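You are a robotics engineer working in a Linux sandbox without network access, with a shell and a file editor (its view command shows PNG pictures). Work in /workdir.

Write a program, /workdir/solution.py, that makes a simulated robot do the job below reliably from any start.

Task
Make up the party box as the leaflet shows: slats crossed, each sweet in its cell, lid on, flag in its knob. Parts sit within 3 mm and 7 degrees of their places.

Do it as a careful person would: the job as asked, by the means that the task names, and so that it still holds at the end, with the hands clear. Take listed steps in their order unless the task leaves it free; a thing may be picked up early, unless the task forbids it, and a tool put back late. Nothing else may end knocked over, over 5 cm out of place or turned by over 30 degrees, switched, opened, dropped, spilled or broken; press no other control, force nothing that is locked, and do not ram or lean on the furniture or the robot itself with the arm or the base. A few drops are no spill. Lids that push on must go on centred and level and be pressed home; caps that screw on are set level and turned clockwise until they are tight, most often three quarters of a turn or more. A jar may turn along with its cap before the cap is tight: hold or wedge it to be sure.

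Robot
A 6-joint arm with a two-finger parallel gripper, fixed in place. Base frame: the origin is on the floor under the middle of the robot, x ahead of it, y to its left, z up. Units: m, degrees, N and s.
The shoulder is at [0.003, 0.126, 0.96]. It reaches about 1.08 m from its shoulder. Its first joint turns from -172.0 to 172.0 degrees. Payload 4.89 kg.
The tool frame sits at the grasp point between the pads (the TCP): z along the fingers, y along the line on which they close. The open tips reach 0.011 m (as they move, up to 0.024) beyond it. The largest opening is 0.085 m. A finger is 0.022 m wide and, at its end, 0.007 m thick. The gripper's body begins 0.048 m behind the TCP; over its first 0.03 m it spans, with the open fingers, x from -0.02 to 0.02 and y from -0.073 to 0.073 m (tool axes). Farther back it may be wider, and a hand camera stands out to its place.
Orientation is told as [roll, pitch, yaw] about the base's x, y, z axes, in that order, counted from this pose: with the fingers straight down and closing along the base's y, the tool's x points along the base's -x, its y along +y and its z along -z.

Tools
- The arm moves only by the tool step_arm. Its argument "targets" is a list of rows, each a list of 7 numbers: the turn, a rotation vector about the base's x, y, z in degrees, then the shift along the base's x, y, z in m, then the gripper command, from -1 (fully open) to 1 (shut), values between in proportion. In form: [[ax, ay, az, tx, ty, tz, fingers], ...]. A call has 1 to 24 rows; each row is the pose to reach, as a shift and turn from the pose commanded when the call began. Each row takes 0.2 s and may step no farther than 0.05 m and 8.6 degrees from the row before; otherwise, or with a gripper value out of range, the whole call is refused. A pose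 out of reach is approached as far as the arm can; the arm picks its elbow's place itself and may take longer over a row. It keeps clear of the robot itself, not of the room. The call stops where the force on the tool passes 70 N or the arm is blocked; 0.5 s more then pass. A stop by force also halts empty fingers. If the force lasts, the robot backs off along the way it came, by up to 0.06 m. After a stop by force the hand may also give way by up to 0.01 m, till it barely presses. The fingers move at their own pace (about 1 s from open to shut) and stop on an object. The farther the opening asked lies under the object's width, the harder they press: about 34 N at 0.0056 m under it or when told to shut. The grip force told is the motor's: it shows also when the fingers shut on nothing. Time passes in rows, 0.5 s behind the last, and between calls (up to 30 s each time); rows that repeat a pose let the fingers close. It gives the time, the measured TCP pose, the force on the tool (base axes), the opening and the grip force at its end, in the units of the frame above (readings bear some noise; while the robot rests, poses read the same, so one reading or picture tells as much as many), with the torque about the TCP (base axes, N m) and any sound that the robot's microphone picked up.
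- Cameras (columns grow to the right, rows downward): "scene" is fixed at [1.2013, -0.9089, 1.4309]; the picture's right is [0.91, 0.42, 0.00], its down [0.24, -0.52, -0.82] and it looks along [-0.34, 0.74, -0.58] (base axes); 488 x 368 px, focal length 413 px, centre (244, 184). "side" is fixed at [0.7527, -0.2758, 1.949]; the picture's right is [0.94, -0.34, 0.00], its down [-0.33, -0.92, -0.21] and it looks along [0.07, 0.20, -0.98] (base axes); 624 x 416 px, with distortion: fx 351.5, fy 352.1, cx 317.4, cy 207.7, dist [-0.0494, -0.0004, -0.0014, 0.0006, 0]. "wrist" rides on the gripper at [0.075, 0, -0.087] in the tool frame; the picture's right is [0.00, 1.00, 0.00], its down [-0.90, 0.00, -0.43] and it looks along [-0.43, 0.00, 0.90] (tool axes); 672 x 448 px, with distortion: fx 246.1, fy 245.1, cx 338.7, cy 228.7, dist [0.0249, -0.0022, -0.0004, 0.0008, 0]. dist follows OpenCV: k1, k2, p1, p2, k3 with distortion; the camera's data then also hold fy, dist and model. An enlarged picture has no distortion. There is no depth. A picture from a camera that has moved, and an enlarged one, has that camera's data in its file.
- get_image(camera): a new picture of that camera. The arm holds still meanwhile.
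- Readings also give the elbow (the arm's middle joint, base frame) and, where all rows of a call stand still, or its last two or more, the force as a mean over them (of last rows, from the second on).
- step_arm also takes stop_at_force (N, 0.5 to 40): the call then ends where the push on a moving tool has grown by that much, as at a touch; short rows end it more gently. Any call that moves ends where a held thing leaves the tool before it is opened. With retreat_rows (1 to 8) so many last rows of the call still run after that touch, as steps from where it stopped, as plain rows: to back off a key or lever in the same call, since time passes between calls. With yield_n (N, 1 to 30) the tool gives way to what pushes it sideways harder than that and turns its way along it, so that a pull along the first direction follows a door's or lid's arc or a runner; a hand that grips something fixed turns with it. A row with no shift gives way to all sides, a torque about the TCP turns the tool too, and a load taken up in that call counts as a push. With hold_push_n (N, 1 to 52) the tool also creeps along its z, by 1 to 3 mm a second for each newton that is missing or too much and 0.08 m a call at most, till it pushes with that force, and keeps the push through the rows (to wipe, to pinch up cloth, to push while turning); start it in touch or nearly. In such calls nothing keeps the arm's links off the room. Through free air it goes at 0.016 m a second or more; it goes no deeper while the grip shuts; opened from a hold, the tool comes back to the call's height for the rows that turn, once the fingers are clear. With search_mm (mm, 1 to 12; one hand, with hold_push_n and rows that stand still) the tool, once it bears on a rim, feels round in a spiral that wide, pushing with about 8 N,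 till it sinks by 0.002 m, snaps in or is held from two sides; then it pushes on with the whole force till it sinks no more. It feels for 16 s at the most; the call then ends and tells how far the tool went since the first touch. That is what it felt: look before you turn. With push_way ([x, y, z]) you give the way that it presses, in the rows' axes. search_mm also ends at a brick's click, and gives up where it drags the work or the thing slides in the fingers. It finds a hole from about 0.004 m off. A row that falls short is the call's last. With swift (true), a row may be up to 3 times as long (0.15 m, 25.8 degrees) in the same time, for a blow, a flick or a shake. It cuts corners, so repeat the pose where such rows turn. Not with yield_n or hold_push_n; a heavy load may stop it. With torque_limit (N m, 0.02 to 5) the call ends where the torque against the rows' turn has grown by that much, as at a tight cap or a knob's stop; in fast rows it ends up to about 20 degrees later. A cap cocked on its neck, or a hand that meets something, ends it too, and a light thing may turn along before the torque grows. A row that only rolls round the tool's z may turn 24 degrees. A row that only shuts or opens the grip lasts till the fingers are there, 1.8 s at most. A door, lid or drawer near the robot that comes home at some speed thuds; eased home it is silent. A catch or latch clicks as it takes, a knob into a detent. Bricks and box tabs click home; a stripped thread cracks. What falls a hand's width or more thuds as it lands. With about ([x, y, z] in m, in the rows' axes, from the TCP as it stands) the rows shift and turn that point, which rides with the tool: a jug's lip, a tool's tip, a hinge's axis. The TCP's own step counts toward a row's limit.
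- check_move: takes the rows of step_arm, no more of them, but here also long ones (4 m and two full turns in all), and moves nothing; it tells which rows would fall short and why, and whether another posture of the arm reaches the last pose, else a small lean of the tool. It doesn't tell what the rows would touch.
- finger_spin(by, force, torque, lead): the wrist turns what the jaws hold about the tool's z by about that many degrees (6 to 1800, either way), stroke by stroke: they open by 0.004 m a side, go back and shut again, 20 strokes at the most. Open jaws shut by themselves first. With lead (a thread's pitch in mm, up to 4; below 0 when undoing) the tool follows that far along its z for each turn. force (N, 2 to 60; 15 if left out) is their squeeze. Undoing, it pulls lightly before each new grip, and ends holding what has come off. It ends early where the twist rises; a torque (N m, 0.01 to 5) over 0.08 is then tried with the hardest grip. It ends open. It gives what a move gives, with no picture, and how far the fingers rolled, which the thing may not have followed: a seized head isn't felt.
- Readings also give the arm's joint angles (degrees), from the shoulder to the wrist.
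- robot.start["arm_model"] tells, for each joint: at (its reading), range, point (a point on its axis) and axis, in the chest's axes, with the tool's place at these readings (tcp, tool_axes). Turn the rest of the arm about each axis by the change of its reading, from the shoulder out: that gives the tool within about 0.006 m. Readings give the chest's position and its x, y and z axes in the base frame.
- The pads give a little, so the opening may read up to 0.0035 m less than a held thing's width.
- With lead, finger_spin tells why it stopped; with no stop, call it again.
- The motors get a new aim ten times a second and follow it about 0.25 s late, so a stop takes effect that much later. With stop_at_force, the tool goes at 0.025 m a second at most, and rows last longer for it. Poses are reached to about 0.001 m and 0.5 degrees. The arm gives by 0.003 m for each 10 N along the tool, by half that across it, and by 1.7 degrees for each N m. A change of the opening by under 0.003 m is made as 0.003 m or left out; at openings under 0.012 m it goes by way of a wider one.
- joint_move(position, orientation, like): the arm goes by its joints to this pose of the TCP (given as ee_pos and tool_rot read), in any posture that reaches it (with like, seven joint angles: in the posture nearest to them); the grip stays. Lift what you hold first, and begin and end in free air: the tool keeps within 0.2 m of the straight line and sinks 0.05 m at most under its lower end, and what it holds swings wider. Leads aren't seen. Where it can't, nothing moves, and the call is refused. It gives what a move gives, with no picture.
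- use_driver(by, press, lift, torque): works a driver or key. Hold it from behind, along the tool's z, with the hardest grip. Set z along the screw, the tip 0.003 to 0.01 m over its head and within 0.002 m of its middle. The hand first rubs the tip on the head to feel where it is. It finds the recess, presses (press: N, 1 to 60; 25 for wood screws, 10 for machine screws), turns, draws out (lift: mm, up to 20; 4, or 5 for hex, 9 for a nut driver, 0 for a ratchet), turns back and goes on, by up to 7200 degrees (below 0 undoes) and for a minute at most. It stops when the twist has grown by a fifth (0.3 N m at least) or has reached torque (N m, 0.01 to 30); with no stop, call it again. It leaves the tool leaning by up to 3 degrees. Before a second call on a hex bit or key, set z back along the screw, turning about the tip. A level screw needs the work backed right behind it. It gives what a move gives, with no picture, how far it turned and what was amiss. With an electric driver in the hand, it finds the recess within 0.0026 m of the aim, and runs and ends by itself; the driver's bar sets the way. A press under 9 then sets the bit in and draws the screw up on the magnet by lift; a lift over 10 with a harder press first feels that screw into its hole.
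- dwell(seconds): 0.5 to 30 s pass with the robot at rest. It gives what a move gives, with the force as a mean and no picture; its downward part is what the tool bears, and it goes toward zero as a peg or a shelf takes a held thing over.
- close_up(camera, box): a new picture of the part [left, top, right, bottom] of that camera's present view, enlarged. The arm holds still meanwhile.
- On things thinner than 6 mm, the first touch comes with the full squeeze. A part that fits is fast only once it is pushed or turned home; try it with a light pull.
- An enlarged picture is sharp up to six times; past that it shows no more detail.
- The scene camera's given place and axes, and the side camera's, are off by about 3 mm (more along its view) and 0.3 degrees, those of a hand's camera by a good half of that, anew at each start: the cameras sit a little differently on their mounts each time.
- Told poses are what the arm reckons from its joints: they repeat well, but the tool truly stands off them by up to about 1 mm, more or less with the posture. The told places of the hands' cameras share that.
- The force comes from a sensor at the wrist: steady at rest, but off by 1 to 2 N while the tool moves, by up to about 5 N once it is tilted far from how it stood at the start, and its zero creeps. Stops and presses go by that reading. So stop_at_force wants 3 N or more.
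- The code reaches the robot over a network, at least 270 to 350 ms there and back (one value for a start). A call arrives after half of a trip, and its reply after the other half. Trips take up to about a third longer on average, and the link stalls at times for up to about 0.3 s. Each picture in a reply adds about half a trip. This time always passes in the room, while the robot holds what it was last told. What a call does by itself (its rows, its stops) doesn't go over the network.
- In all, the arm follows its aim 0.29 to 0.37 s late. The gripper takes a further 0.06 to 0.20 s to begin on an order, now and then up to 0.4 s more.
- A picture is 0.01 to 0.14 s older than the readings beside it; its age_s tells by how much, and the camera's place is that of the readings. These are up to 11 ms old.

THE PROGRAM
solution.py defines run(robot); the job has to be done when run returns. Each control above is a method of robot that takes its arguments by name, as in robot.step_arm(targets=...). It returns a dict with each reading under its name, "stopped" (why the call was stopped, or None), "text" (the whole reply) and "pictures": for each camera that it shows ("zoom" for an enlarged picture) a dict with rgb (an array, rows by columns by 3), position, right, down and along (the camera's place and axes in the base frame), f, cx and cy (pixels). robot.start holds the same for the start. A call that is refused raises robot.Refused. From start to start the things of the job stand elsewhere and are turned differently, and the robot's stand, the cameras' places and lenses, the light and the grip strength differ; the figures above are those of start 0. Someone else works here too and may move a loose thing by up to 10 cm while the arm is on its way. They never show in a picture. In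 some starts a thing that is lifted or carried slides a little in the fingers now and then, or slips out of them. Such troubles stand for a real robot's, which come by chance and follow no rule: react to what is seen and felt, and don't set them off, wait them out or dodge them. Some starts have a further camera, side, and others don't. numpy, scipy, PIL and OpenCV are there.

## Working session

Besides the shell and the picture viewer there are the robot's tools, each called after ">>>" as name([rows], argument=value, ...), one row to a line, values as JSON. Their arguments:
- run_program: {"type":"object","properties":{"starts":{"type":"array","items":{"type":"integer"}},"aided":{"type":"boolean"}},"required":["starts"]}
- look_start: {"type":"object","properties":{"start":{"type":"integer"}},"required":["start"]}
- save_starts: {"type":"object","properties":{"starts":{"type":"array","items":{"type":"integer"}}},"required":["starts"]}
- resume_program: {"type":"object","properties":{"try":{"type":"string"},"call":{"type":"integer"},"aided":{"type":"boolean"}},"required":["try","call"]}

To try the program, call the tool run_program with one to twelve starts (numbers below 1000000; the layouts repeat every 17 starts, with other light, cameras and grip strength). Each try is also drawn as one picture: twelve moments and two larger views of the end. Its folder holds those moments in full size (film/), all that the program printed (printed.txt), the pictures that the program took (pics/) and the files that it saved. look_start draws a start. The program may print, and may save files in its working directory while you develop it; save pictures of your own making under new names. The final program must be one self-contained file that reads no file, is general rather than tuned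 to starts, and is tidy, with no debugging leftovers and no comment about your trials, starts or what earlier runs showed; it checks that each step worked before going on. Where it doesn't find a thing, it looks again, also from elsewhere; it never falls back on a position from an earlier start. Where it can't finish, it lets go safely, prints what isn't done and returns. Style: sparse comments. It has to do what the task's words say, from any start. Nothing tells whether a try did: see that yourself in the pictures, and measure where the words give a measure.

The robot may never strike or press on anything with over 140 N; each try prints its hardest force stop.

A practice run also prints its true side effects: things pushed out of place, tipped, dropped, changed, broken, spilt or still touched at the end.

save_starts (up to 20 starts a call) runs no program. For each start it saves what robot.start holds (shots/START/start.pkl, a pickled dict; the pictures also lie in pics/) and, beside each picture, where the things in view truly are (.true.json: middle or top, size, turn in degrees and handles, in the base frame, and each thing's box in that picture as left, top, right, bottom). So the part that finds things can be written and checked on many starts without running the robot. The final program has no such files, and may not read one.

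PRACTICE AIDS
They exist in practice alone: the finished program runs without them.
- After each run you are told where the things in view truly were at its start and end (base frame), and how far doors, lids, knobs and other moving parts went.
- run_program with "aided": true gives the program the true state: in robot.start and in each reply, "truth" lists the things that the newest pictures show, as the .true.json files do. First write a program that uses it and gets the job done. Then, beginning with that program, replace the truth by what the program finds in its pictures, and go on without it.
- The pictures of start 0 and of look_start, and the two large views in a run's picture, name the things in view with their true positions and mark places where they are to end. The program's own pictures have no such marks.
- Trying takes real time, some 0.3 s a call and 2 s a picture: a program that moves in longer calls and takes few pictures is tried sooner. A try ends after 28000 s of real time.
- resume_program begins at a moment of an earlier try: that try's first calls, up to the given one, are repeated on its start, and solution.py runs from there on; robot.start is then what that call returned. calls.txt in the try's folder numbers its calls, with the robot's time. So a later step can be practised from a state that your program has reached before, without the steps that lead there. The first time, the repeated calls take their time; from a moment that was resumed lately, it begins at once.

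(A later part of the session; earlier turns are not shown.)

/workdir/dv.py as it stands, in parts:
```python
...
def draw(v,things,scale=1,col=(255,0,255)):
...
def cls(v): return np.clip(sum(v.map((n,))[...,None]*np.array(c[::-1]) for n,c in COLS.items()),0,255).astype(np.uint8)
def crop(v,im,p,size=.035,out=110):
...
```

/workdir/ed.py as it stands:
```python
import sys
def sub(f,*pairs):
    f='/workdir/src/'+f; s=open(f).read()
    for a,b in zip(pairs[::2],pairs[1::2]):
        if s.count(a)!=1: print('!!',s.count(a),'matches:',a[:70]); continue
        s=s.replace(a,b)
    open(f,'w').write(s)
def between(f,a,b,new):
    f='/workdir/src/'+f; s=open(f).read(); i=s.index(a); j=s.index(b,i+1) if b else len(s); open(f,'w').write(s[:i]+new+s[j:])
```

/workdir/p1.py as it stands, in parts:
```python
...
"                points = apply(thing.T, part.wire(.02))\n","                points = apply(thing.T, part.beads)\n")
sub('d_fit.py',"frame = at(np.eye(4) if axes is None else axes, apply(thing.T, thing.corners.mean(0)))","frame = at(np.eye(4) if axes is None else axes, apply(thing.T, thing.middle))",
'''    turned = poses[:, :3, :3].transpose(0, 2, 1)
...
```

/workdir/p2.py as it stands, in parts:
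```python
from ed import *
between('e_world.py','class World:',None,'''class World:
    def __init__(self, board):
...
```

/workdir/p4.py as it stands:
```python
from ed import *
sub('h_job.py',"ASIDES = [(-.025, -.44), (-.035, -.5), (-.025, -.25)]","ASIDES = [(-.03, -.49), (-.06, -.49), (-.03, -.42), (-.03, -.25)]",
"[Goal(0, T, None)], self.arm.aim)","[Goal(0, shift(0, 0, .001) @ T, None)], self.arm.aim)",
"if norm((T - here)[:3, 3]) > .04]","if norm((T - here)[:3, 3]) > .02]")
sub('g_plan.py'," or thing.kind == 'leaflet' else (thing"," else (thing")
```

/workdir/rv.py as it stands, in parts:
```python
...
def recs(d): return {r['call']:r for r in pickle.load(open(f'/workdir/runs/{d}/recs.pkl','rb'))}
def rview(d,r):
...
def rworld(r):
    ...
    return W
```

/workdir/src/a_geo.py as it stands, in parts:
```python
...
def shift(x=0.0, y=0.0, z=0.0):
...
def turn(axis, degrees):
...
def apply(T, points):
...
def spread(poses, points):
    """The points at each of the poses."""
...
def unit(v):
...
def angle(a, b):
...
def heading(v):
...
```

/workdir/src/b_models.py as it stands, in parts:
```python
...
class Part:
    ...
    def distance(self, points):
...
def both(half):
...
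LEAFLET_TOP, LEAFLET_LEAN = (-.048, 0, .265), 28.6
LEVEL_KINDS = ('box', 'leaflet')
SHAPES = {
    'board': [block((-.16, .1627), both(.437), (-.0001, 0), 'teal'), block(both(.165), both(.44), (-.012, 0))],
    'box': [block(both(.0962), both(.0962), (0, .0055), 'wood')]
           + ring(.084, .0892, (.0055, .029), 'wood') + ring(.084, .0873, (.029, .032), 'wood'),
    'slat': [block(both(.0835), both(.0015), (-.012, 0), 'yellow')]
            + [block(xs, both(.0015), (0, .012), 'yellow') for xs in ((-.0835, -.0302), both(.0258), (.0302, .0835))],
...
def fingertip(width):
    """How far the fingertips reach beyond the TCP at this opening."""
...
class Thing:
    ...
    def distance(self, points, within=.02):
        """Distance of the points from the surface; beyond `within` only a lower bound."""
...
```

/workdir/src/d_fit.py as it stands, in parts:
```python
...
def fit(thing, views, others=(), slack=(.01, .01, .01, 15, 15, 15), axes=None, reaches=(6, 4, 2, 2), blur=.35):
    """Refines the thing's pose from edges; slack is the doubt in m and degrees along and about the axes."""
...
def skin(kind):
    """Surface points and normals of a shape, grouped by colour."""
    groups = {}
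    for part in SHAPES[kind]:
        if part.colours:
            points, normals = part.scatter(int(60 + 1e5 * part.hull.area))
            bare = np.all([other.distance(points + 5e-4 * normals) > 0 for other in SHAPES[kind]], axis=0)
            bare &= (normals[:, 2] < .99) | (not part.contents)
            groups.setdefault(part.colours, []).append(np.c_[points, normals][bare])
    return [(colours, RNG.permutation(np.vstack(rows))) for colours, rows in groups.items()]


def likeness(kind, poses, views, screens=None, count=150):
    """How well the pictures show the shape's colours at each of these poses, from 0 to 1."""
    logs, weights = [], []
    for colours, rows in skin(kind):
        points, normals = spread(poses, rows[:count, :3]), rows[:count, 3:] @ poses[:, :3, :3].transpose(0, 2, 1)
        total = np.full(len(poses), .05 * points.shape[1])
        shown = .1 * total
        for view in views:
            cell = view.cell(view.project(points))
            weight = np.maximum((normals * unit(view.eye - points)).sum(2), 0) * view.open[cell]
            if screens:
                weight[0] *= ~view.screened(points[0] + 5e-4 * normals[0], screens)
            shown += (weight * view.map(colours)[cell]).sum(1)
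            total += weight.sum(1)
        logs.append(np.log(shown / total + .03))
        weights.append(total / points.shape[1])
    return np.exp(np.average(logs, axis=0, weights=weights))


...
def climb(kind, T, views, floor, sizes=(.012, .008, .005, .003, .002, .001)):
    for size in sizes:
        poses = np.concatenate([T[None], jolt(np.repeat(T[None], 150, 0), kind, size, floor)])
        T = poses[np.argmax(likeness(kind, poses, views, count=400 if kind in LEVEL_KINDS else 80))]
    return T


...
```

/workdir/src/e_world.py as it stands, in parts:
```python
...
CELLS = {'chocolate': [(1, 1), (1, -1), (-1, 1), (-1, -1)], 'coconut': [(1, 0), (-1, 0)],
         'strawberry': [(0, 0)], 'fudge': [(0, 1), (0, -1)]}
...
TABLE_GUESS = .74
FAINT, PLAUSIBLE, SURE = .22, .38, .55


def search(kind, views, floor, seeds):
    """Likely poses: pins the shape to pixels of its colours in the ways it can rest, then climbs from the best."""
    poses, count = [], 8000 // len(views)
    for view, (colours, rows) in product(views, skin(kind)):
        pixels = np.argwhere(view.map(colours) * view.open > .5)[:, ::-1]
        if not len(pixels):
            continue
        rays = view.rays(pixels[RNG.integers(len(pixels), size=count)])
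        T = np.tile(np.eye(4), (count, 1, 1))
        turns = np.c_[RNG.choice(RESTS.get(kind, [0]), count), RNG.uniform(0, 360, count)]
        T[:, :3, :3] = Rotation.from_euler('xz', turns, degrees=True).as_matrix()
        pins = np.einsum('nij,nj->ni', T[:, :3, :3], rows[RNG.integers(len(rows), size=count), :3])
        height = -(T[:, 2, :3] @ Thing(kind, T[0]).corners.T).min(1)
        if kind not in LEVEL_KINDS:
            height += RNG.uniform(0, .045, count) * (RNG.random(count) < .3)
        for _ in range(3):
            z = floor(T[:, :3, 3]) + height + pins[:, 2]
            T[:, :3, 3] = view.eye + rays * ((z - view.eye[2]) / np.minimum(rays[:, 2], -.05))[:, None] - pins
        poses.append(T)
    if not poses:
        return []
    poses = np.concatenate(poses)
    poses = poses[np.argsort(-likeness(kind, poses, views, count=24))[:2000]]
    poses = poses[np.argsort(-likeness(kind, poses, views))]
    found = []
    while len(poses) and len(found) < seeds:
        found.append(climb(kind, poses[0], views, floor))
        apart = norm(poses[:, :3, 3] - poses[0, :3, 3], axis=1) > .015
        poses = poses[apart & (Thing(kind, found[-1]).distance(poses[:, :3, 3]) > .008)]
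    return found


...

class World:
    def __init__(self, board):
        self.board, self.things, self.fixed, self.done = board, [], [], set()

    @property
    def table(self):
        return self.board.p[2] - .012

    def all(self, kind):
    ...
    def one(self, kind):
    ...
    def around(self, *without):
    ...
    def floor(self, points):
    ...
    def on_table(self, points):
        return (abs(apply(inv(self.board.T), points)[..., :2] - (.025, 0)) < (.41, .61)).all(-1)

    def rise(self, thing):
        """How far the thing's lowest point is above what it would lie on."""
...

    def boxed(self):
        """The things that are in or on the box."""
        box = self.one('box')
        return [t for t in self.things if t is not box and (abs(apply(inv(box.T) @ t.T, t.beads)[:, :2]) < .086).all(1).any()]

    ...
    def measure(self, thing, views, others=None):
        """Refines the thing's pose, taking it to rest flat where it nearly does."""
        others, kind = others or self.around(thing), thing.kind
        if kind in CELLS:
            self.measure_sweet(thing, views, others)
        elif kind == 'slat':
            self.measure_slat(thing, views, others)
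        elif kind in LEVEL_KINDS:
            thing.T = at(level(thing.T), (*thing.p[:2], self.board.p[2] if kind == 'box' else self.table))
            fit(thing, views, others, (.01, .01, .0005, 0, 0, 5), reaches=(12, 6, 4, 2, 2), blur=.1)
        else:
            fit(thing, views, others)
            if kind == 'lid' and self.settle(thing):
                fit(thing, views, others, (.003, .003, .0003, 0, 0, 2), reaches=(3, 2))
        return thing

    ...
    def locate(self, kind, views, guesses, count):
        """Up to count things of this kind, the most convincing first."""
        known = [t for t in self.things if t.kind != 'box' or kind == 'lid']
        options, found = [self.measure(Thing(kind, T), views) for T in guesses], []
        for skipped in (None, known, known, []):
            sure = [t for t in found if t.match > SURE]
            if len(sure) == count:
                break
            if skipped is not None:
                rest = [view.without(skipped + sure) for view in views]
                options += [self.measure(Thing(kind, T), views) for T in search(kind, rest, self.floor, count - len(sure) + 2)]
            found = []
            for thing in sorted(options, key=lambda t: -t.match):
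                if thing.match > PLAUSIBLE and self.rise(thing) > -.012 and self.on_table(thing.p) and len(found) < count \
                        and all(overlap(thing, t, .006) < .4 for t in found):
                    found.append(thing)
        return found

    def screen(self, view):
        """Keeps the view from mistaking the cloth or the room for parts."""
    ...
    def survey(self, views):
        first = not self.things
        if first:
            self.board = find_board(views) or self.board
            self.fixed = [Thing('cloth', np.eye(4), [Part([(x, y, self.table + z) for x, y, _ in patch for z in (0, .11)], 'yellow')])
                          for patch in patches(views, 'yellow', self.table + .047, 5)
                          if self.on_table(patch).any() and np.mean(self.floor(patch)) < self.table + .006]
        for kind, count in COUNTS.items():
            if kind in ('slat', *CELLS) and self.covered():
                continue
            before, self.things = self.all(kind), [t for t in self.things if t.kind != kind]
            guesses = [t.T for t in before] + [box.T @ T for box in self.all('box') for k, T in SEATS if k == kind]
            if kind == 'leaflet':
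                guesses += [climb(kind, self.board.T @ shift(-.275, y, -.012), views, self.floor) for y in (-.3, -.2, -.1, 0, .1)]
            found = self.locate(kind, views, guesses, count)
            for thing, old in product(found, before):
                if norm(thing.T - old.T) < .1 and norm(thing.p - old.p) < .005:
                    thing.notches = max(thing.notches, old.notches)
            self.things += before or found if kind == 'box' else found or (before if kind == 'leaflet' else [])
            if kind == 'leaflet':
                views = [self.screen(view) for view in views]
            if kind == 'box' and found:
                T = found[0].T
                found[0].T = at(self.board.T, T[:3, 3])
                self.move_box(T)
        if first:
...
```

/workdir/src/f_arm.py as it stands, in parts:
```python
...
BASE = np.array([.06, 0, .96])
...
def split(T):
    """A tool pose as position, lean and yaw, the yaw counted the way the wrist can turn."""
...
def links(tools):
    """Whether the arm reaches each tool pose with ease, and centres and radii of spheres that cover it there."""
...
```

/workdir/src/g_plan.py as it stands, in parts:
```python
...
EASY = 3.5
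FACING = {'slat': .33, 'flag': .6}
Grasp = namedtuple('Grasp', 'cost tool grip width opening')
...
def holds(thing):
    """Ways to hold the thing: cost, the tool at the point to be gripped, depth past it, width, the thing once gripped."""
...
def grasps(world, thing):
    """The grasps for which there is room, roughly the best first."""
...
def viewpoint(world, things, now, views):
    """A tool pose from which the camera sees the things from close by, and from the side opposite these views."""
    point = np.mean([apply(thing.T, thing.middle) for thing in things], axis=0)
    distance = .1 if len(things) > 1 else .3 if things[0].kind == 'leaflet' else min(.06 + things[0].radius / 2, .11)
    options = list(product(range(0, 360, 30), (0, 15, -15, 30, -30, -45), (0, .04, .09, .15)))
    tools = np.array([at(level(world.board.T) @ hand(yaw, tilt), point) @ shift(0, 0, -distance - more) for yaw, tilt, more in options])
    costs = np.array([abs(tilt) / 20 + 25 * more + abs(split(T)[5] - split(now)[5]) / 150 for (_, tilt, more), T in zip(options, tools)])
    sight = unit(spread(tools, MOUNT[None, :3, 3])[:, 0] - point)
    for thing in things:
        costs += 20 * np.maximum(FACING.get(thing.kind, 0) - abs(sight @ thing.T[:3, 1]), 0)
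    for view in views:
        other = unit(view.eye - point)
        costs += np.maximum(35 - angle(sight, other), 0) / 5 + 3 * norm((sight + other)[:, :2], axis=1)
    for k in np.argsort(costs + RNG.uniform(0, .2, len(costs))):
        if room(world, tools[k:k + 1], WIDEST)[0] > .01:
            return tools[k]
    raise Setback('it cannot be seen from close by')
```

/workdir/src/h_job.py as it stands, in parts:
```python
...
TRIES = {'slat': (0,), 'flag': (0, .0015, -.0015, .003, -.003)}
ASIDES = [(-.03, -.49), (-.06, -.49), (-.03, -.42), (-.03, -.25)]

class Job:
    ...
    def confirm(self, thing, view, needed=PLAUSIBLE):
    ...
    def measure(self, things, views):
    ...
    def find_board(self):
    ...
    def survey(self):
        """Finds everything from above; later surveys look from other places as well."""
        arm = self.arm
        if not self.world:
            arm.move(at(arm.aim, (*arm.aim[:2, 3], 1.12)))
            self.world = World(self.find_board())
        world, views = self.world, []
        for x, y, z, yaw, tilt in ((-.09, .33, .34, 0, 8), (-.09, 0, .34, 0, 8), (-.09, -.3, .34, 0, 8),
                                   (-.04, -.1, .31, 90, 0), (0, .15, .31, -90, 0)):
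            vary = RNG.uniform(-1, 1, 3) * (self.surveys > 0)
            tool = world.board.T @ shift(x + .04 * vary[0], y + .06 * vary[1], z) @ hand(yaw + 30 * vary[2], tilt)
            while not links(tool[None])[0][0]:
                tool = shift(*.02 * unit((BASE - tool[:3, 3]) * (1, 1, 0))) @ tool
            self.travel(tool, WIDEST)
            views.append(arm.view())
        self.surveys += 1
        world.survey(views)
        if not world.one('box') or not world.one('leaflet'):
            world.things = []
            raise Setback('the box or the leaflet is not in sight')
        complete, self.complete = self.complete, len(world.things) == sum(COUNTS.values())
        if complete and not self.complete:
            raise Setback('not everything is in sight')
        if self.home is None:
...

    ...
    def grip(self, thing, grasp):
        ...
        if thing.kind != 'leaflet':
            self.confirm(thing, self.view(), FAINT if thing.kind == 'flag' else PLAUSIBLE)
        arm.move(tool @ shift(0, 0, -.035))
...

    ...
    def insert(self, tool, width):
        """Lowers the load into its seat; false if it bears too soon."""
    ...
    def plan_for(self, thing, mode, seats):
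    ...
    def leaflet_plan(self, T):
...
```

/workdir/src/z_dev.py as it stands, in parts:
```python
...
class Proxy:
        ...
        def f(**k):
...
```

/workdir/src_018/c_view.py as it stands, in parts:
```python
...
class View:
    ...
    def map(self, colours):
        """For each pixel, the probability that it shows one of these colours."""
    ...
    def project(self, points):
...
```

```bash
cat /tmp/bash_jobs.1000/07d97f574cde/stdout /tmp/bash_jobs.1000/07d97f574cde/stderr
```

```text
7 clean of 48 mean t 24.833333333333332
034_start0:13 n17 28s MISS coconut[0.682 0.006 0.769] T0 e237 MISS leaflet[ 0.51  -0.13   0.873] T0 e79 FALSE coconut[ 0.57 -0.28  0.79] 0.41
034_start0:164 n17 23s MISS chocolate[ 0.996 -0.081  0.756] T108 e115 MISS coconut[0.682 0.006 0.769] T0 e237 FALSE chocolate[0.57 0.17 0.76] 0.43 FALSE coconut[1.11 0.47 0.76] 0.56
034_start0:240 n17 23s MISS chocolate[0.766 0.212 0.769] T108 e202 MISS leaflet[ 0.51  -0.13   0.873] T0 e111 FALSE chocolate[0.57 0.26 0.76] 0.42
034_start1:13 n16 32s MISS chocolate[0.981 0.054 0.757] T108 e330 MISS coconut[ 0.975 -0.101  0.757] T0 e245 MISS leaflet[ 0.51  -0.18   0.873] T0 e9000 FALSE chocolate[ 1.08 -0.78  0.76] 0.50 FALSE c
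034_start1:266 n16 24s tilt choc 151/108 MISS leaflet[ 0.51  -0.18   0.873] T0 e9000
034_start13:13 n17 24s MISS chocolate[ 1.094 -0.216  0.756] T108 e312 FALSE chocolate[ 1.27 -0.68  0.75] 0.47
034_start13:182 n16 23s MISS chocolate[ 1.094 -0.216  0.756] T108 e238 MISS strawberry[0.788 0.396 0.757] T0 e30 MISS leaflet[ 0.606 -0.092  0.873] T0 e9000 FALSE chocolate[ 1.31 -0.56  0.76] 0.53 FAL
034_start13:203 n17 18s tilt stra 40/0
034_start2:13 n17 21s MISS leaflet[ 0.56  -0.23   0.873] T0 e98
034_start2:118 n16 22s MISS leaflet[ 0.56  -0.23   0.873] T0 e9000
034_start2:230 n17 23s MISS leaflet[ 0.56  -0.23   0.873] T0 e142
034_start2:242 n17 21s MISS leaflet[ 0.56  -0.23   0.873] T0 e95
034_start5:13 n16 30s MISS coconut[ 0.936 -0.152  0.756] T108 e470 MISS coconut[ 0.625 -0.154  0.769] T0 e264 tilt stra 71/0 MISS leaflet[ 0.457 -0.215  0.873] T0 e128 FALSE coconut[ 0.54 -0.4   0.78]
034_start5:49 n17 23s MISS coconut[ 0.936 -0.152  0.756] T108 e310 MISS strawberry[0.705 0.259 0.757] T0 e23 FALSE coconut[ 0.36 -0.64  0.76] 0.52 FALSE strawberry[0.7  0.25 0.78] 0.74
034_start5:146 n16 29s MISS coconut[ 0.936 -0.152  0.756] T108 e310 MISS strawberry[0.705 0.259 0.757] T0 e558 MISS leaflet[ 0.457 -0.215  0.873] T0 e9000 FALSE coconut[ 0.52 -0.07  0.78] 0.39 FALSE s
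034_start5:169 n17 24s MISS coconut[ 0.936 -0.152  0.756] T108 e310 MISS leaflet[ 0.457 -0.215  0.873] T0 e170 FALSE coconut[ 0.39 -0.27  0.76] 0.57
034_start6:13 n15 33s MISS chocolate[1.041 0.067 0.756] T108 e358 MISS chocolate[0.775 0.311 0.757] T0 e13 MISS coconut[ 1.029 -0.037  0.757] T108 e218 tilt stra 38/0 MISS leaflet[ 0.56  -0.18   0.873
034_start6:171 n16 31s MISS chocolate[1.041 0.067 0.756] T108 e292 MISS coconut[ 1.029 -0.037  0.757] T108 e217 weak fudg 0.46 FALSE coconut[ 0.53 -0.5   0.8 ] 0.38
034_start6:183 n16 28s MISS chocolate[1.041 0.067 0.756] T108 e292 tilt coco 140/108 weak fudg 0.44 tilt stra 43/0 MISS leaflet[ 0.524 -0.667  0.873] T0 e9000 FALSE chocolate[0.63 0.12 0.76] 0.49
034_start6:258 n17 24s weak fudg 0.46 tilt stra 33/0 weak leaf 0.46
032_start0:13 n16 25s MISS coconut[0.682 0.006 0.769] T0 e236 MISS leaflet[ 0.51  -0.13   0.873] T0 e79
032_start0:97 n17 25s MISS coconut[0.682 0.006 0.769] T0 e238 MISS leaflet[ 0.51  -0.13   0.873] T0 e91 FALSE coconut[ 0.59 -0.31  0.77] 0.44
032_start0:179 n17 22s MISS coconut[0.682 0.006 0.769] T0 e239 MISS leaflet[ 0.51  -0.13   0.873] T0 e112 FALSE coconut[0.84 0.47 0.76] 0.64
032_start0:215 n16 22s MISS leaflet[ 0.51  -0.13   0.873] T0 e9000
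032_start10:13 n17 22s MISS leaflet[ 0.459 -0.18   0.873] T0 e127
032_start10:135 n17 22s tilt stra 32/0
032_start12:13 n17 33s MISS coconut[1.094 0.044 0.757] T108 e230 MISS leaflet[ 0.61  -0.13   0.873] T0 e152 FALSE coconut[ 0.67 -0.28  0.79] 0.43
032_start3:13 n17 22s MISS leaflet[ 0.51  -0.13   0.873] T0 e94
021_start0:13 n17 25s MISS slat[0.76  0.165 0.764] T0 e39 MISS coconut[0.682 0.006 0.769] T0 e236 MISS leaflet[ 0.51  -0.13   0.873] T0 e79 FALSE slat[0.76 0.2  0.81] 0.61 FALSE coconut[ 0.59 -0.29  0
021_start0:430 n11 37s MISS slat[ 0.799 -0.131  0.77 ] T0 e9000 MISS slat[ 0.856 -0.131  0.77 ] T0 e9000 MISS slat[ 0.827 -0.103  0.77 ] T180 e9000 MISS slat[ 0.826 -0.159  0.77 ] T180 e9000 MISS choc
021_start0:476 n11 34s MISS slat[ 0.799 -0.131  0.77 ] T0 e9000 MISS slat[ 0.856 -0.131  0.77 ] T0 e9000 MISS slat[ 0.827 -0.103  0.77 ] T180 e9000 MISS slat[ 0.826 -0.159  0.77 ] T180 e9000 MISS choc
021_start0:519 n9 36s MISS slat[ 0.799 -0.131  0.77 ] T0 e9000 MISS slat[ 0.856 -0.131  0.77 ] T0 e9000 MISS slat[ 0.826 -0.103  0.77 ] T180 e9000 MISS slat[ 0.826 -0.159  0.77 ] T180 e9000 MISS choco
021_start10:13 n16 23s MISS slat[0.71  0.115 0.764] T0 e40 MISS leaflet[ 0.459 -0.18   0.873] T0 e9000 FALSE slat[0.7  0.15 0.81] 0.65
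021_start10:72 n16 26s MISS leaflet[ 0.459 -0.18   0.873] T0 e9000
021_start10:407 n17 19s MISS leaflet[ 0.459 -0.18   0.873] T0 e88
021_start10:456 n15 37s MISS slat[ 0.806 -0.18   0.77 ] T0 e434 MISS slat[ 0.75  -0.181  0.77 ] T0 e395 MISS slat[ 0.778 -0.208  0.77 ] T180 e434 MISS slat[ 0.778 -0.152  0.77 ] T180 e394 MISS chocola
021_start12:13 n17 29s MISS coconut[1.094 0.044 0.757] T108 e230 MISS leaflet[ 0.61  -0.13   0.873] T0 e72 FALSE coconut[ 0.69 -0.31  0.76] 0.41
021_start12:198 n17 22s MISS leaflet[ 0.573 -0.622  0.873] T0 e50
021_start12:242 n16 23s MISS leaflet[ 0.573 -0.622  0.873] T0 e9000
021_start12:450 n17 13s MISS leaflet[ 0.573 -0.622  0.873] T0 e58
021_start3:108 n17 23s MISS leaflet[ 0.51  -0.13   0.873] T0 e47

real	10m5.044s
user	19m13.728s
sys	0m42.163s
```

```bash
cd /workdir; cat > t22.py <<'EOF'
from rv import *
d='032_start3'; R=recs(d); cs=sorted(x for x in R if x<=13)[-5:]; V=[rview(d,R[x]) for x in cs]; print(cs)
W=rworld(R[min(x for x in R if x>13)]); l=W.one('leaflet'); print(l.p, likeness('leaflet',l.T[None],V))
ims=[np.hstack([draw(v,[l]),np.repeat((255*v.map(('paper',)))[...,None],3,2).astype(np.uint8)]) for v in V[1:4]]
cv2.imwrite('v/a.png',cv2.resize(np.vstack(ims),None,fx=.7,fy=.7))
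W2=World(Thing('board',R[cs[0]]['board']))
for y in (-.3,-.2,-.1,0,.1):
    T=climb('leaflet',W2.board.T@shift(-.275,y,-.012),V,W2.floor); t=W2.measure(Thing('leaflet',T),V); print(T[:3,3],t.p,t.match)
EOF
python t22.py; ls runs/032_start3/pics | head -8; file runs/032_start3/pics/* | sed -n 1,12p
```

```text
[4, 6, 8, 10, 13]
[ 0.5058 -0.1272  0.7391] [0.5587]
[ 0.4762 -0.321   0.737 ] [ 0.4859 -0.3165  0.737 ] 0.2601125412299744
[ 0.4836 -0.3196  0.737 ] [ 0.5012 -0.3193  0.737 ] 0.3314735603600219
[ 0.4972 -0.1894  0.737 ] [ 0.5057 -0.1872  0.7371] 0.42526669400819916
[ 0.4842 -0.1239  0.737 ] [ 0.4955 -0.124   0.7372] 0.38724556356382817
[ 0.4873 -0.1246  0.737 ] [ 0.5058 -0.1263  0.737 ] 0.4976059165551703
000_scene.json
000_scene.png
000_side.json
000_side.png
000_wrist.json
000_wrist.png
002_scene.json
002_scene.pngbash: file: command not found
```

View /workdir/v/a.png

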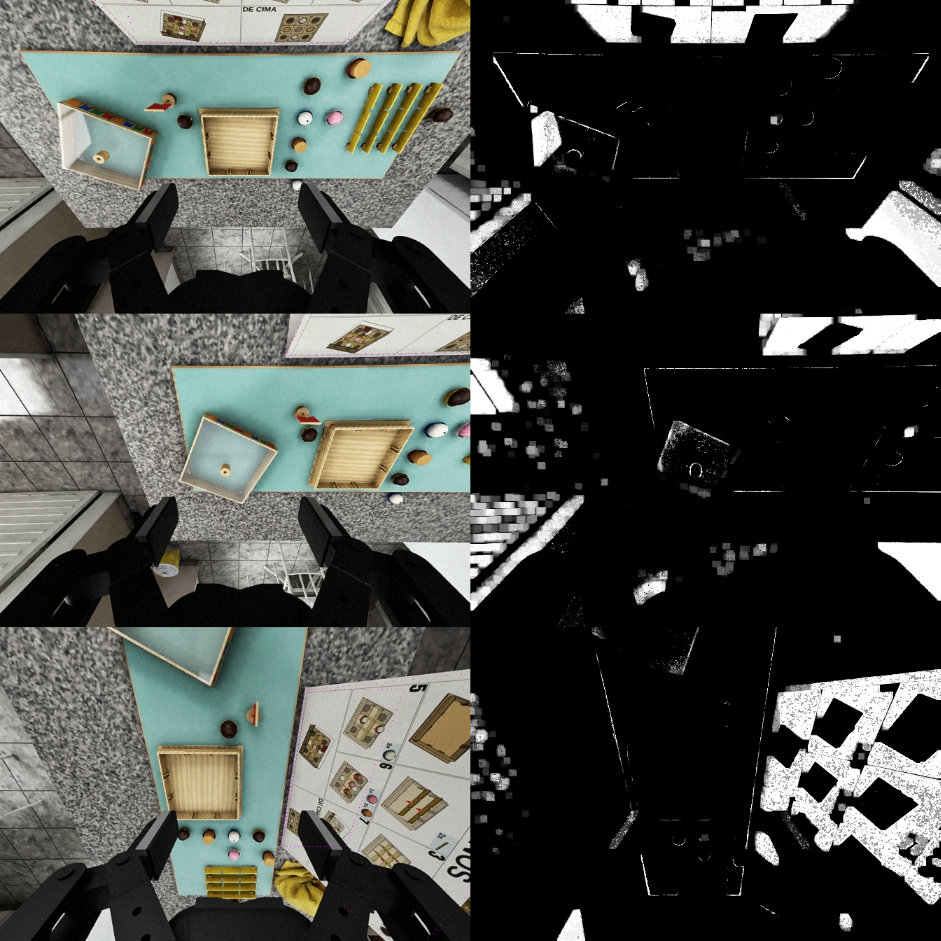

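```bash
cd /workdir; cat > t22.py <<'EOF'
from rv import *
d='032_start3'; R=recs(d); cs=sorted(x for x in R if x<=13)[-5:]; V=[rview(d,R[x]) for x in cs]; print(cs)
W=rworld(R[min(x for x in R if x>13)]); print(W.board.T, R[cs[0]]['board'])
for k in range(3): print(find_board(V).T[:3,3], find_board(V).match)
W2=World(Thing('board',R[cs[0]]['board'])); W2.board=find_board(V)
for y in (-.3,-.2,-.1,0,.1):
    T=climb('leaflet',W2.board.T@shift(-.275,y,-.012),V,W2.floor); t=W2.measure(Thing('leaflet',T),V); print(T[:3,3],t.p,t.match)
EOF
python t22.py; head -3 runs/032_start3/log.txt | cut -c1-100
```

```text
[4, 6, 8, 10, 13]
[[ 1.      0.0003  0.      0.7835]
 [-0.0003  1.      0.     -0.1293]
 [ 0.      0.      1.      0.7509]
 [ 0.      0.      0.      1.    ]] [[ 1.     -0.0035  0.      0.7822]
 [ 0.0035  1.      0.     -0.1349]
 [ 0.      0.      1.      0.749 ]
 [ 0.      0.      0.      1.    ]]
[ 0.7835 -0.1293  0.7509] 0.726452251342816
[ 0.7835 -0.1293  0.7509] 0.726452251342816
[ 0.7835 -0.1293  0.7509] 0.726452251342816
[ 0.3729 -0.3757  0.7389] [ 0.368  -0.379   0.7389] 0.2877052323902651
[ 0.4699 -0.17    0.7389] [ 0.4647 -0.1711  0.7389] 0.24890971891442515
[ 0.4531 -0.2278  0.7389] [ 0.4583 -0.2411  0.7389] 0.2547053065542026
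[ 0.5002 -0.1293  0.7389] [ 0.5058 -0.127   0.7391] 0.542309369170611
[ 0.4216 -0.1376  0.7389] [ 0.4156 -0.1312  0.7389] 0.41776315654862645
[13] survey 17 leaf 0.56 | box 0.92 | lid 0.63 | flag 0.67 | slat 0.82 | slat 0.76 | slat 0.76 | sla
[21] calib [-1.7 -0.8 -0.3] board z 0.7526 box e0.3,-0.2,0.6 y0.0 t0/0 m0.90
[26]  box box e0.2,-0.2,0.7 y0.0 t0/0 m0.90
```

```bash
cd /workdir; cat > /tmp/e.py <<'EOF'
import sys; sys.path.insert(0,'/workdir')
from ed import *
sub('d_fit.py',
"""            bare &= (normals[:, 2] < .99) | (not part.contents)
""","""            bare &= (normals[:, 2] < .99) | (not part.contents)
            if any(other.contents == part.colours for other in SHAPES[kind]):
                normals = unit(normals + .7 * Z)  # the cup hides its filling from below
""",
"""def likeness(kind, poses, views, screens=None, count=150):
    \"\"\"How well the pictures show the shape's colours at each of these poses, from 0 to 1.\"\"\"
    logs, weights = [], []
""","""def likeness(kind, poses, views, screens=None, count=150):
    \"\"\"How well the pictures show the shape's colours at each of these poses, from 0 to 1.\"\"\"
    logs, weights = [], []
    witnesses = sum(view.open[view.cell(view.project(poses[:, :3, 3]))] for view in views)
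""",
"    return np.exp(np.average(logs, axis=0, weights=weights))","    return np.exp(np.average(logs, axis=0, weights=weights)) * np.where((witnesses < 2) & (len(views) > 2), .5, 1)",
"""    if kind in LEVEL_KINDS:
        doubt""","""    if kind in LEVEL_KINDS:
        doubt""",
"count=400 if kind in LEVEL_KINDS else 80","count=400 if kind == 'box' else 80")
sub('e_world.py',
"def search(kind, views, floor, seeds):","def search(world, kind, views, seeds):",
"z = floor(T[:, :3, 3])","z = world.floor(T[:, :3, 3])",
"        poses.append(T)\n","        poses.append(T[world.on_table(T[:, :3, 3])])\n",
"climb(kind, poses[0], views, floor)","climb(kind, poses[0], views, world.floor)",
"search(kind, rest, self.floor, count - len(sure) + 2)","search(self, kind, rest, count - len(sure) + 2)",
"        return (abs(apply(inv(self.board.T), points)[..., :2] - (.025, 0)) < (.41, .61)).all(-1)",
"""        within = norm((points - BASE)[..., :2], axis=-1) < 1.22
        return within & (abs(apply(inv(self.board.T), points)[..., :2] - (.025, 0)) < (.41, .61)).all(-1)""",
"""            if kind == 'leaflet':
                guesses += [climb(kind, self.board.T @ shift(-.275, y, -.012), views, self.floor) for y in (-.3, -.2, -.1, 0, .1)]
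            found = self.locate(kind, views, guesses, count)
""","""            if kind == 'leaflet':
                found = [self.measure(Thing(kind, T), views) for T in guesses + [find_leaflet(self.board, views)]]
                found = [t for t in found if t.match >= max(PLAUSIBLE, *(t.match for t in found))][:1]
            else:
                found = self.locate(kind, views, guesses, count)
""",
"class World:",'''def find_leaflet(board, views):
    """The pose beside the board at which the most paper shows on the leaflet's face and the least around it."""
    grid = np.array(list(product([0], np.arange(-.24, .241, .02), np.arange(-.326, .031, .02))))
    inside = (abs(grid[:, 1]) < .21) & (abs(grid[:, 2] + .148) < .148)
    face = apply(shift(*LEAFLET_TOP) @ turn(Y, -LEAFLET_LEAN), grid)
    best = board.T @ shift(-.29, -.2, -.012)
    for steps, counts in (((.02, .03, 6), (4, 15, 3)), ((.005, .008, 1.5), (4, 3, 3))):
        offsets = product(*(step * np.arange(-count, count + 1) for step, count in zip(steps, counts)))
        poses = np.array([best @ shift(x, y) @ turn(Z, yaw) for x, y, yaw in offsets])
        score = 0
        for view in views:
            cell = view.cell(view.project(spread(poses, face)))
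            paper = view.map(('paper',))[cell]
            score += (view.open[cell] * np.where(inside, paper - .3, -paper)).sum(1)
        best = poses[np.argmax(score)]
    return best


class World:''')
sub('g_plan.py',
"FACING = {'slat': .33, 'flag': .6}","FACING = {'slat': (Y, .33), 'flag': (Y, .6), 'leaflet': (turn(Y, -LEAFLET_LEAN)[:3, 0], .65)}",
"        costs += 20 * np.maximum(FACING.get(thing.kind, 0) - abs(sight @ thing.T[:3, 1]), 0)\n",
"""        normal, needed = FACING.get(thing.kind, (Z, 0))
        costs += 20 * np.maximum(needed - abs(sight @ thing.T[:3, :3] @ normal), 0)
""")
EOF
python /tmp/e.py; export OMP_NUM_THREADS=1 OPENBLAS_NUM_THREADS=1; time python bench.py '034*' 032_start0:179 032_start12:13 032_start10:13 | cut -c1-250
```

```text
12 clean of 26 mean t 19.923076923076923
034_start0:164 n17 18s MISS coconut[0.682 0.006 0.769] T0 e237 FALSE coconut[1.1  0.47 0.76] 0.55
034_start1:13 n17 21s MISS slat[0.76  0.115 0.764] T0 e40 FALSE slat[0.75 0.15 0.81] 0.59
034_start13:13 n17 23s tilt choc 58/0
034_start13:182 n16 21s MISS strawberry[0.788 0.396 0.757] T0 e9000
034_start13:203 n16 21s MISS coconut[0.981 0.082 0.769] T0 e295 MISS coconut[0.784 0.087 0.769] T0 e99 tilt stra 39/0 FALSE coconut[0.69 0.1  0.77] 0.47
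034_start5:13 n17 20s tilt stra 58/0
034_start5:49 n17 22s MISS slat[0.71  0.145 0.764] T180 e34 MISS strawberry[0.705 0.259 0.757] T0 e940 FALSE slat[0.7  0.14 0.8 ] 0.77 FALSE strawberry[ 0.36 -0.62  0.76] 0.38
034_start5:146 n17 20s MISS strawberry[0.705 0.259 0.757] T0 e12 weak leaf 0.44 FALSE strawberry[0.7  0.25 0.77] 0.56
034_start5:169 n16 22s MISS strawberry[0.705 0.259 0.757] T0 e9000
034_start6:13 n17 22s MISS chocolate[0.775 0.311 0.757] T0 e29 weak fudg 0.45 tilt stra 35/0 FALSE chocolate[0.77 0.29 0.78] 0.68
034_start6:171 n17 20s weak fudg 0.45 weak leaf 0.42
034_start6:183 n16 21s weak fudg 0.43 tilt stra 42/0 MISS leaflet[ 0.524 -0.667  0.873] T0 e9000
034_start6:258 n16 22s MISS coconut[ 0.814 -0.013  0.769] T0 e216 weak fudg 0.44 MISS leaflet[ 0.524 -0.667  0.873] T0 e9000 FALSE coconut[ 0.59 -0.53  0.76] 0.46
032_start0:179 n17 18s MISS coconut[0.682 0.006 0.769] T0 e239 FALSE coconut[0.84 0.47 0.76] 0.62
real	4m27.205s
user	8m31.041s
sys	0m10.589s
```

```bash
cd /workdir; cat > t21.py <<'EOF'
from rv import *
import sys
# survey views: crops around given points  RUN:CALL:x,y,z
rows=[]
for a in sys.argv[1:]:
    d,c,p=a.split(':'); R=recs(d); cs=sorted(x for x in R if x<=int(c))[-5:]; V=[rview(d,R[x]) for x in cs]; p=np.array(eval(p))
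    rows.append(np.hstack([crop(v,im,p,.04,120) for v in V for im in (v.rgb[...,::-1].copy(),cls(v))]))
cv2.imwrite('v/a.png',np.vstack(rows))
EOF
python t21.py 034_start0:164:0.682,0.006,0.769 034_start0:164:1.1,.47,.76 032_start0:179:0.682,0.006,0.769 032_start0:179:.84,.47,.76 034_start13:203:0.981,0.082,0.769 034_start5:169:0.705,0.259,0.757 034_start13:182:0.788,0.396,0.757 034_start6:171:0.877,-0.045,0.768
```

```text
(no output)
```

View /workdir/v/a.png

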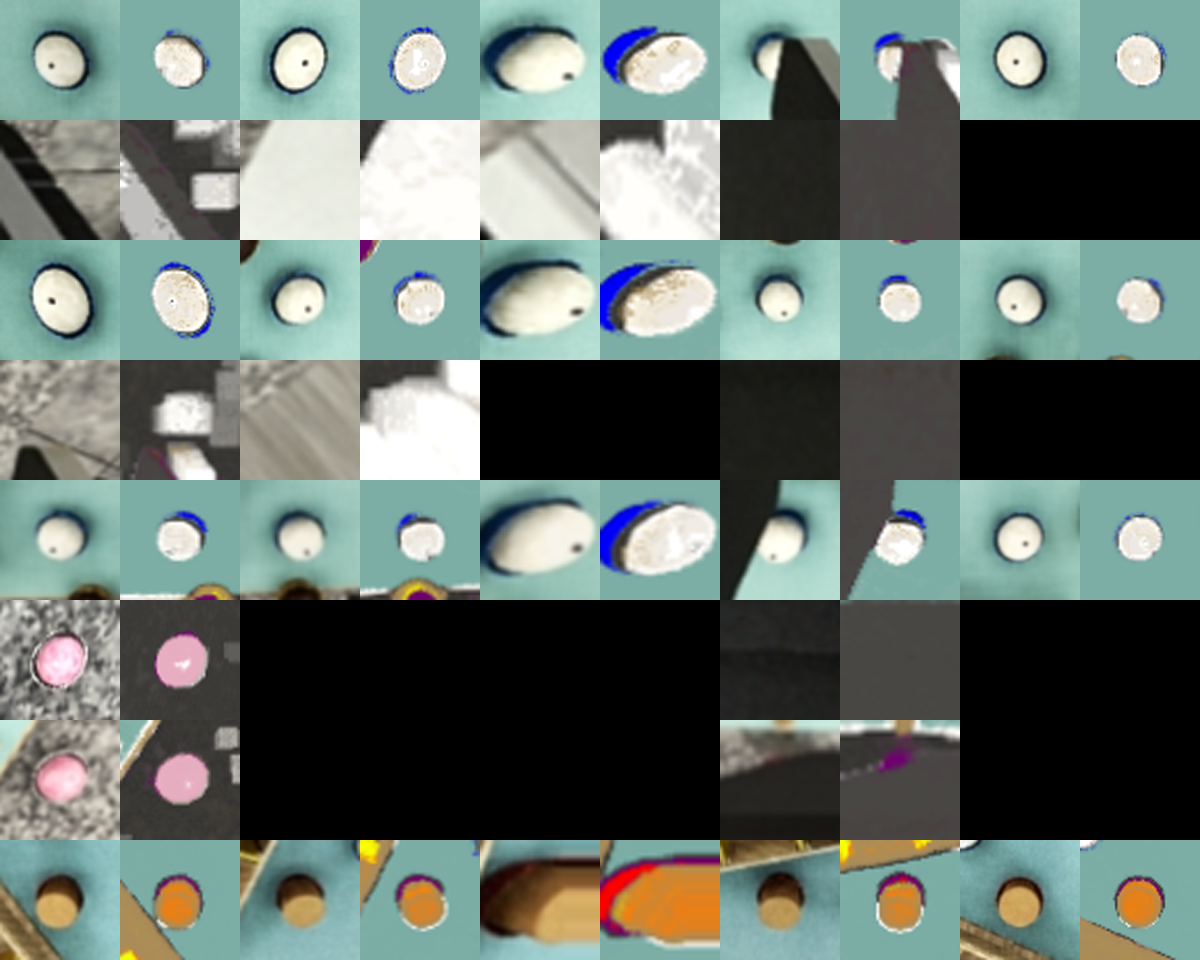

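```bash
cd /workdir; cat > /tmp/e.py <<'EOF'
import sys; sys.path.insert(0,'/workdir')
from ed import *
sub('e_world.py',
"""    poses = np.concatenate(poses)
    poses = poses[np.argsort(-likeness(kind, poses, views, count=24))[:2000]]
    poses = poses[np.argsort(-likeness(kind, poses, views))]
""","""    poses = np.concatenate(poses)
    for count, kept in ((24, 4000), (100, 2000)):
        score = likeness(kind, poses, views, count=count)
        if kind in CELLS:
            score -= np.mean([likeness(kind, shift(*aside) @ poses, views, count=8) for aside in product(both(.027), repeat=2)], axis=0)
        poses = poses[np.argsort(-score)[:kept]]
""",
"(.025, 0)) < (.41, .61))","(.0, 0)) < (.38, .575))",
"""    def boxed(self):""",'''    def credit(self, thing):
        """The thing's match, marked down if it would hang in the air."""
        borne = self.rise(thing) < .009 or any(t.distance(apply(thing.T, thing.beads)).min() < .008 for t in self.all('box') + self.all('lid'))
        return thing.match * (1 if borne else .7)

    def boxed(self):''',
"sure = [t for t in found if t.match > SURE]","sure = [t for t in found if self.credit(t) > SURE]",
"sorted(options, key=lambda t: -t.match)","sorted(options, key=self.credit, reverse=True)")
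sub('e_world.py',"[..., :2] - (.0, 0)) < (.38, .575))","[..., :2]) < (.38, .575))")
sub('h_job.py',"""((-.09, .33, .34, 0, 8), (-.09, 0, .34, 0, 8), (-.09, -.3, .34, 0, 8),
                                   (-.04, -.1, .31, 90, 0), (0, .15, .31, -90, 0)):""","""SURVEY:""",
"ASIDES =","""SURVEY = [(-.09, .33, .34, 0, 8), (-.09, 0, .34, 0, 8), (-.09, -.3, .34, 0, 8), (-.04, -.33, .31, 90, 0),
          (-.02, .08, .31, 90, 0), (0, .42, .31, -90, 0), (0, -.05, .31, -90, 0)]
ASIDES =""",
"self.confirm(thing, self.view(), FAINT if thing.kind == 'flag' else PLAUSIBLE)","self.confirm(thing, self.view(), FAINT)")
EOF
python /tmp/e.py; cat > t23.py <<'EOF'
from rv import *
for d,c in (('034_start1',230),('034_start1',254),('034_start6',285),('034_start6',331)):
    R=recs(d); r=R[c]; v=rview(d,r); W=rworld(r); t=[t for t in W.all('chocolate') if t.tilt>50][0]
    for dx in (0,.005,.01,.03,.06):
        u=copy(t); u.T=shift(dx,0)@t.T; p=u.p.copy()
        s=fit(u,[W.screen(v)],W.around(t),(.003,.003,.0002,0,0,2),reaches=(6,3,2)); print('%.2f %.1f'%(s.match,norm(s.p-p)*1000),end=' | ')
    print()
EOF
python t23.py; export OMP_NUM_THREADS=1 OPENBLAS_NUM_THREADS=1; time python bench.py '034*' 032_start0:179 032_start12:13 032_start10:13 | cut -c1-250
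```

```text
0.26 2.9 | 0.31 5.5 | 0.09 2.8 | 0.00 0.0 | 0.05 3.4 | 
0.24 1.5 | 0.26 3.7 | 0.10 1.4 | 0.00 0.0 | 0.03 1.5 | 
0.25 2.5 | 0.22 3.8 | 0.15 2.2 | 0.03 0.7 | 0.03 1.3 | 
0.25 0.7 | 0.24 3.0 | 0.10 1.5 | 0.03 1.0 | 0.03 0.7 | 
15 clean of 26 mean t 24.307692307692307
034_start1:242 n17 26s tilt choc 138/108
034_start13:13 n17 27s tilt choc 161/108
034_start13:182 n17 26s MISS strawberry[0.788 0.396 0.757] T0 e309 FALSE strawberry[0.79 0.09 0.77] 0.55
034_start13:203 n17 21s tilt stra 40/0
034_start5:13 n17 24s tilt stra 39/0
034_start5:49 n17 28s MISS slat[0.71  0.185 0.764] T180 e15 FALSE slat[0.71 0.18 0.78] 0.79
034_start5:146 n17 23s tilt stra 42/0 weak leaf 0.44
034_start6:13 n17 29s weak fudg 0.45 tilt stra 38/0
034_start6:171 n17 26s weak fudg 0.45 weak leaf 0.42
034_start6:183 n16 26s weak fudg 0.43 tilt stra 38/0 MISS leaflet[ 0.524 -0.667  0.873] T0 e9000
034_start6:258 n16 23s weak fudg 0.44 MISS leaflet[ 0.524 -0.667  0.873] T0 e9000
real	5m23.071s
user	10m16.426s
sys	0m15.859s
```

```bash
cd /workdir; cat > /tmp/e.py <<'EOF'
import sys; sys.path.insert(0,'/workdir')
from ed import *
sub('e_world.py',"FAINT, PLAUSIBLE, SURE = .22,","FAINT, PLAUSIBLE, SURE = .17,",
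"""        if first:
            self.fixed += [Thing('rack'""","""        sweets = [t for t in self.things if t.kind in CELLS]
        self.things = [t for t in self.things if t not in sweets or all(o.match <= t.match or norm(o.p - t.p) > .02 for o in sweets)]
        if first:
            self.fixed += [Thing('rack'""")
EOF
python /tmp/e.py; cat > t24.py <<'EOF'
from rv import *
import sys
class FakeArm: pass
def job(d,c):
    R=recs(d); r=R[min(x for x in R if x>c)]; W=rworld(r); W.done=set(r['done'])
    J=Job.__new__(Job); J.world=W; J.arm=FakeArm(); J.arm.aim=r['T']; J.home=r['home']; return J
def show(p):
    if not p: return None
    sg=lambda T:np.degrees(np.arcsin(-T[2,0])); put=p.goal.T@inv(p.grasp.grip)
    return f"{p.thing.kind} T{p.thing.tilt:.0f} -> {p.goal.seat if not isinstance(p.goal.seat,np.ndarray) else 'edge'} {p.goal.T[:3,3].round(3)} yaw {split(p.grasp.tool)[5]:.0f},{split(put)[5]:.0f} tilt {sg(p.grasp.tool):.0f},{sg(put):.0f} lean {angle(p.grasp.tool[:3,2],-Z):.0f},{angle(put[:3,2],-Z):.0f} w{p.grasp.width} c{p.cost:.1f}"
if __name__=='__main__':
    J=job('034_start13',265); W=J.world
    for t in W.all('chocolate'): print(t.p,t.tilt,heading(t.T[:3,2]))
    print(W.one('leaflet').p, J.home[:3,3])
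    t=max(W.all('chocolate'),key=lambda t:t.tilt); u=[x for x in W.all('chocolate') if x.p[0]>1.03 and x is not t][0]
    for th in (t,u):
        H=list(holds(th)); tools=np.array([f@shift(0,0,dp-fingertip(w)) for c,f,dp,w,T in H]); ok=links(tools)[0]; print('reach',ok.sum())
        for a in [(0,0)]+ASIDES:
            W.one('leaflet').T=J.home@shift(*a); G=list(grasps(W,th)); print(a,len(G), show(J.leaflet_plan(W.one('leaflet').T)) if 0 else '', show(J.plan_for(th,'seat',{4,5})), show(J.plan_for(th,'move',{4,5})))
    for a in ASIDES:
        W.one('leaflet').T=J.home; print(a,show(J.leaflet_plan(J.home@shift(*a))))
EOF
time python t24.py
```

```text
[ 0.8722 -0.1324  0.7742] 0.0 0.0
[ 0.8719 -0.0208  0.7743] 0.0 0.0
[1.0467 0.0893 0.7674] 0.0 0.0
[ 1.0937 -0.2154  0.7561] 106.61596428779929 6.754364461586104
[ 0.6017 -0.0913  0.74  ] [ 0.5991 -0.095   0.7376]
reach 46
(0, 0) 0  None None
(-0.03, -0.49) 4  None chocolate T107 -> None [ 0.752 -0.059  0.769] yaw -173,-93 tilt -40,-40 lean 40,40 w0.037 c7.0
(-0.06, -0.49) 4  None chocolate T107 -> None [ 0.752 -0.039  0.769] yaw -173,-93 tilt -40,-40 lean 40,40 w0.037 c7.0
(-0.03, -0.42) 4  None chocolate T107 -> None [ 0.752 -0.039  0.769] yaw -173,-93 tilt -40,-40 lean 40,40 w0.037 c7.1
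(-0.03, -0.25) 0  None None
reach 524
(0, 0) 0  None None
(-0.03, -0.49) 343  chocolate T0 -> 4 [ 0.984 -0.021  0.8  ] yaw 20,-0 tilt 20,20 lean 20,20 w0.037 c3.6 chocolate T0 -> None [0.852 0.161 0.769] yaw 30,30 tilt 20,20 lean 20,20 w0.037 c3.2
(-0.06, -0.49) 343  chocolate T0 -> 4 [ 0.984 -0.021  0.8  ] yaw 15,-0 tilt 20,20 lean 20,20 w0.037 c3.6 chocolate T0 -> None [0.852 0.161 0.769] yaw 30,30 tilt 20,20 lean 20,20 w0.037 c3.3
(-0.03, -0.42) 343  chocolate T0 -> 4 [ 0.984 -0.021  0.8  ] yaw 20,-0 tilt 20,20 lean 20,20 w0.037 c3.6 chocolate T0 -> None [0.852 0.161 0.769] yaw 10,10 tilt 20,20 lean 20,20 w0.037 c3.2
(-0.03, -0.25) 335  chocolate T0 -> 4 [ 0.984 -0.021  0.8  ] yaw 25,-0 tilt 20,20 lean 20,20 w0.037 c3.6 chocolate T0 -> None [0.852 0.161 0.769] yaw 20,20 tilt 20,20 lean 20,20 w0.037 c3.1
(-0.03, -0.49) None
(-0.06, -0.49) None
(-0.03, -0.42) None
(-0.03, -0.25) None
real	0m19.234s
user	0m29.902s
sys	0m0.251s
```

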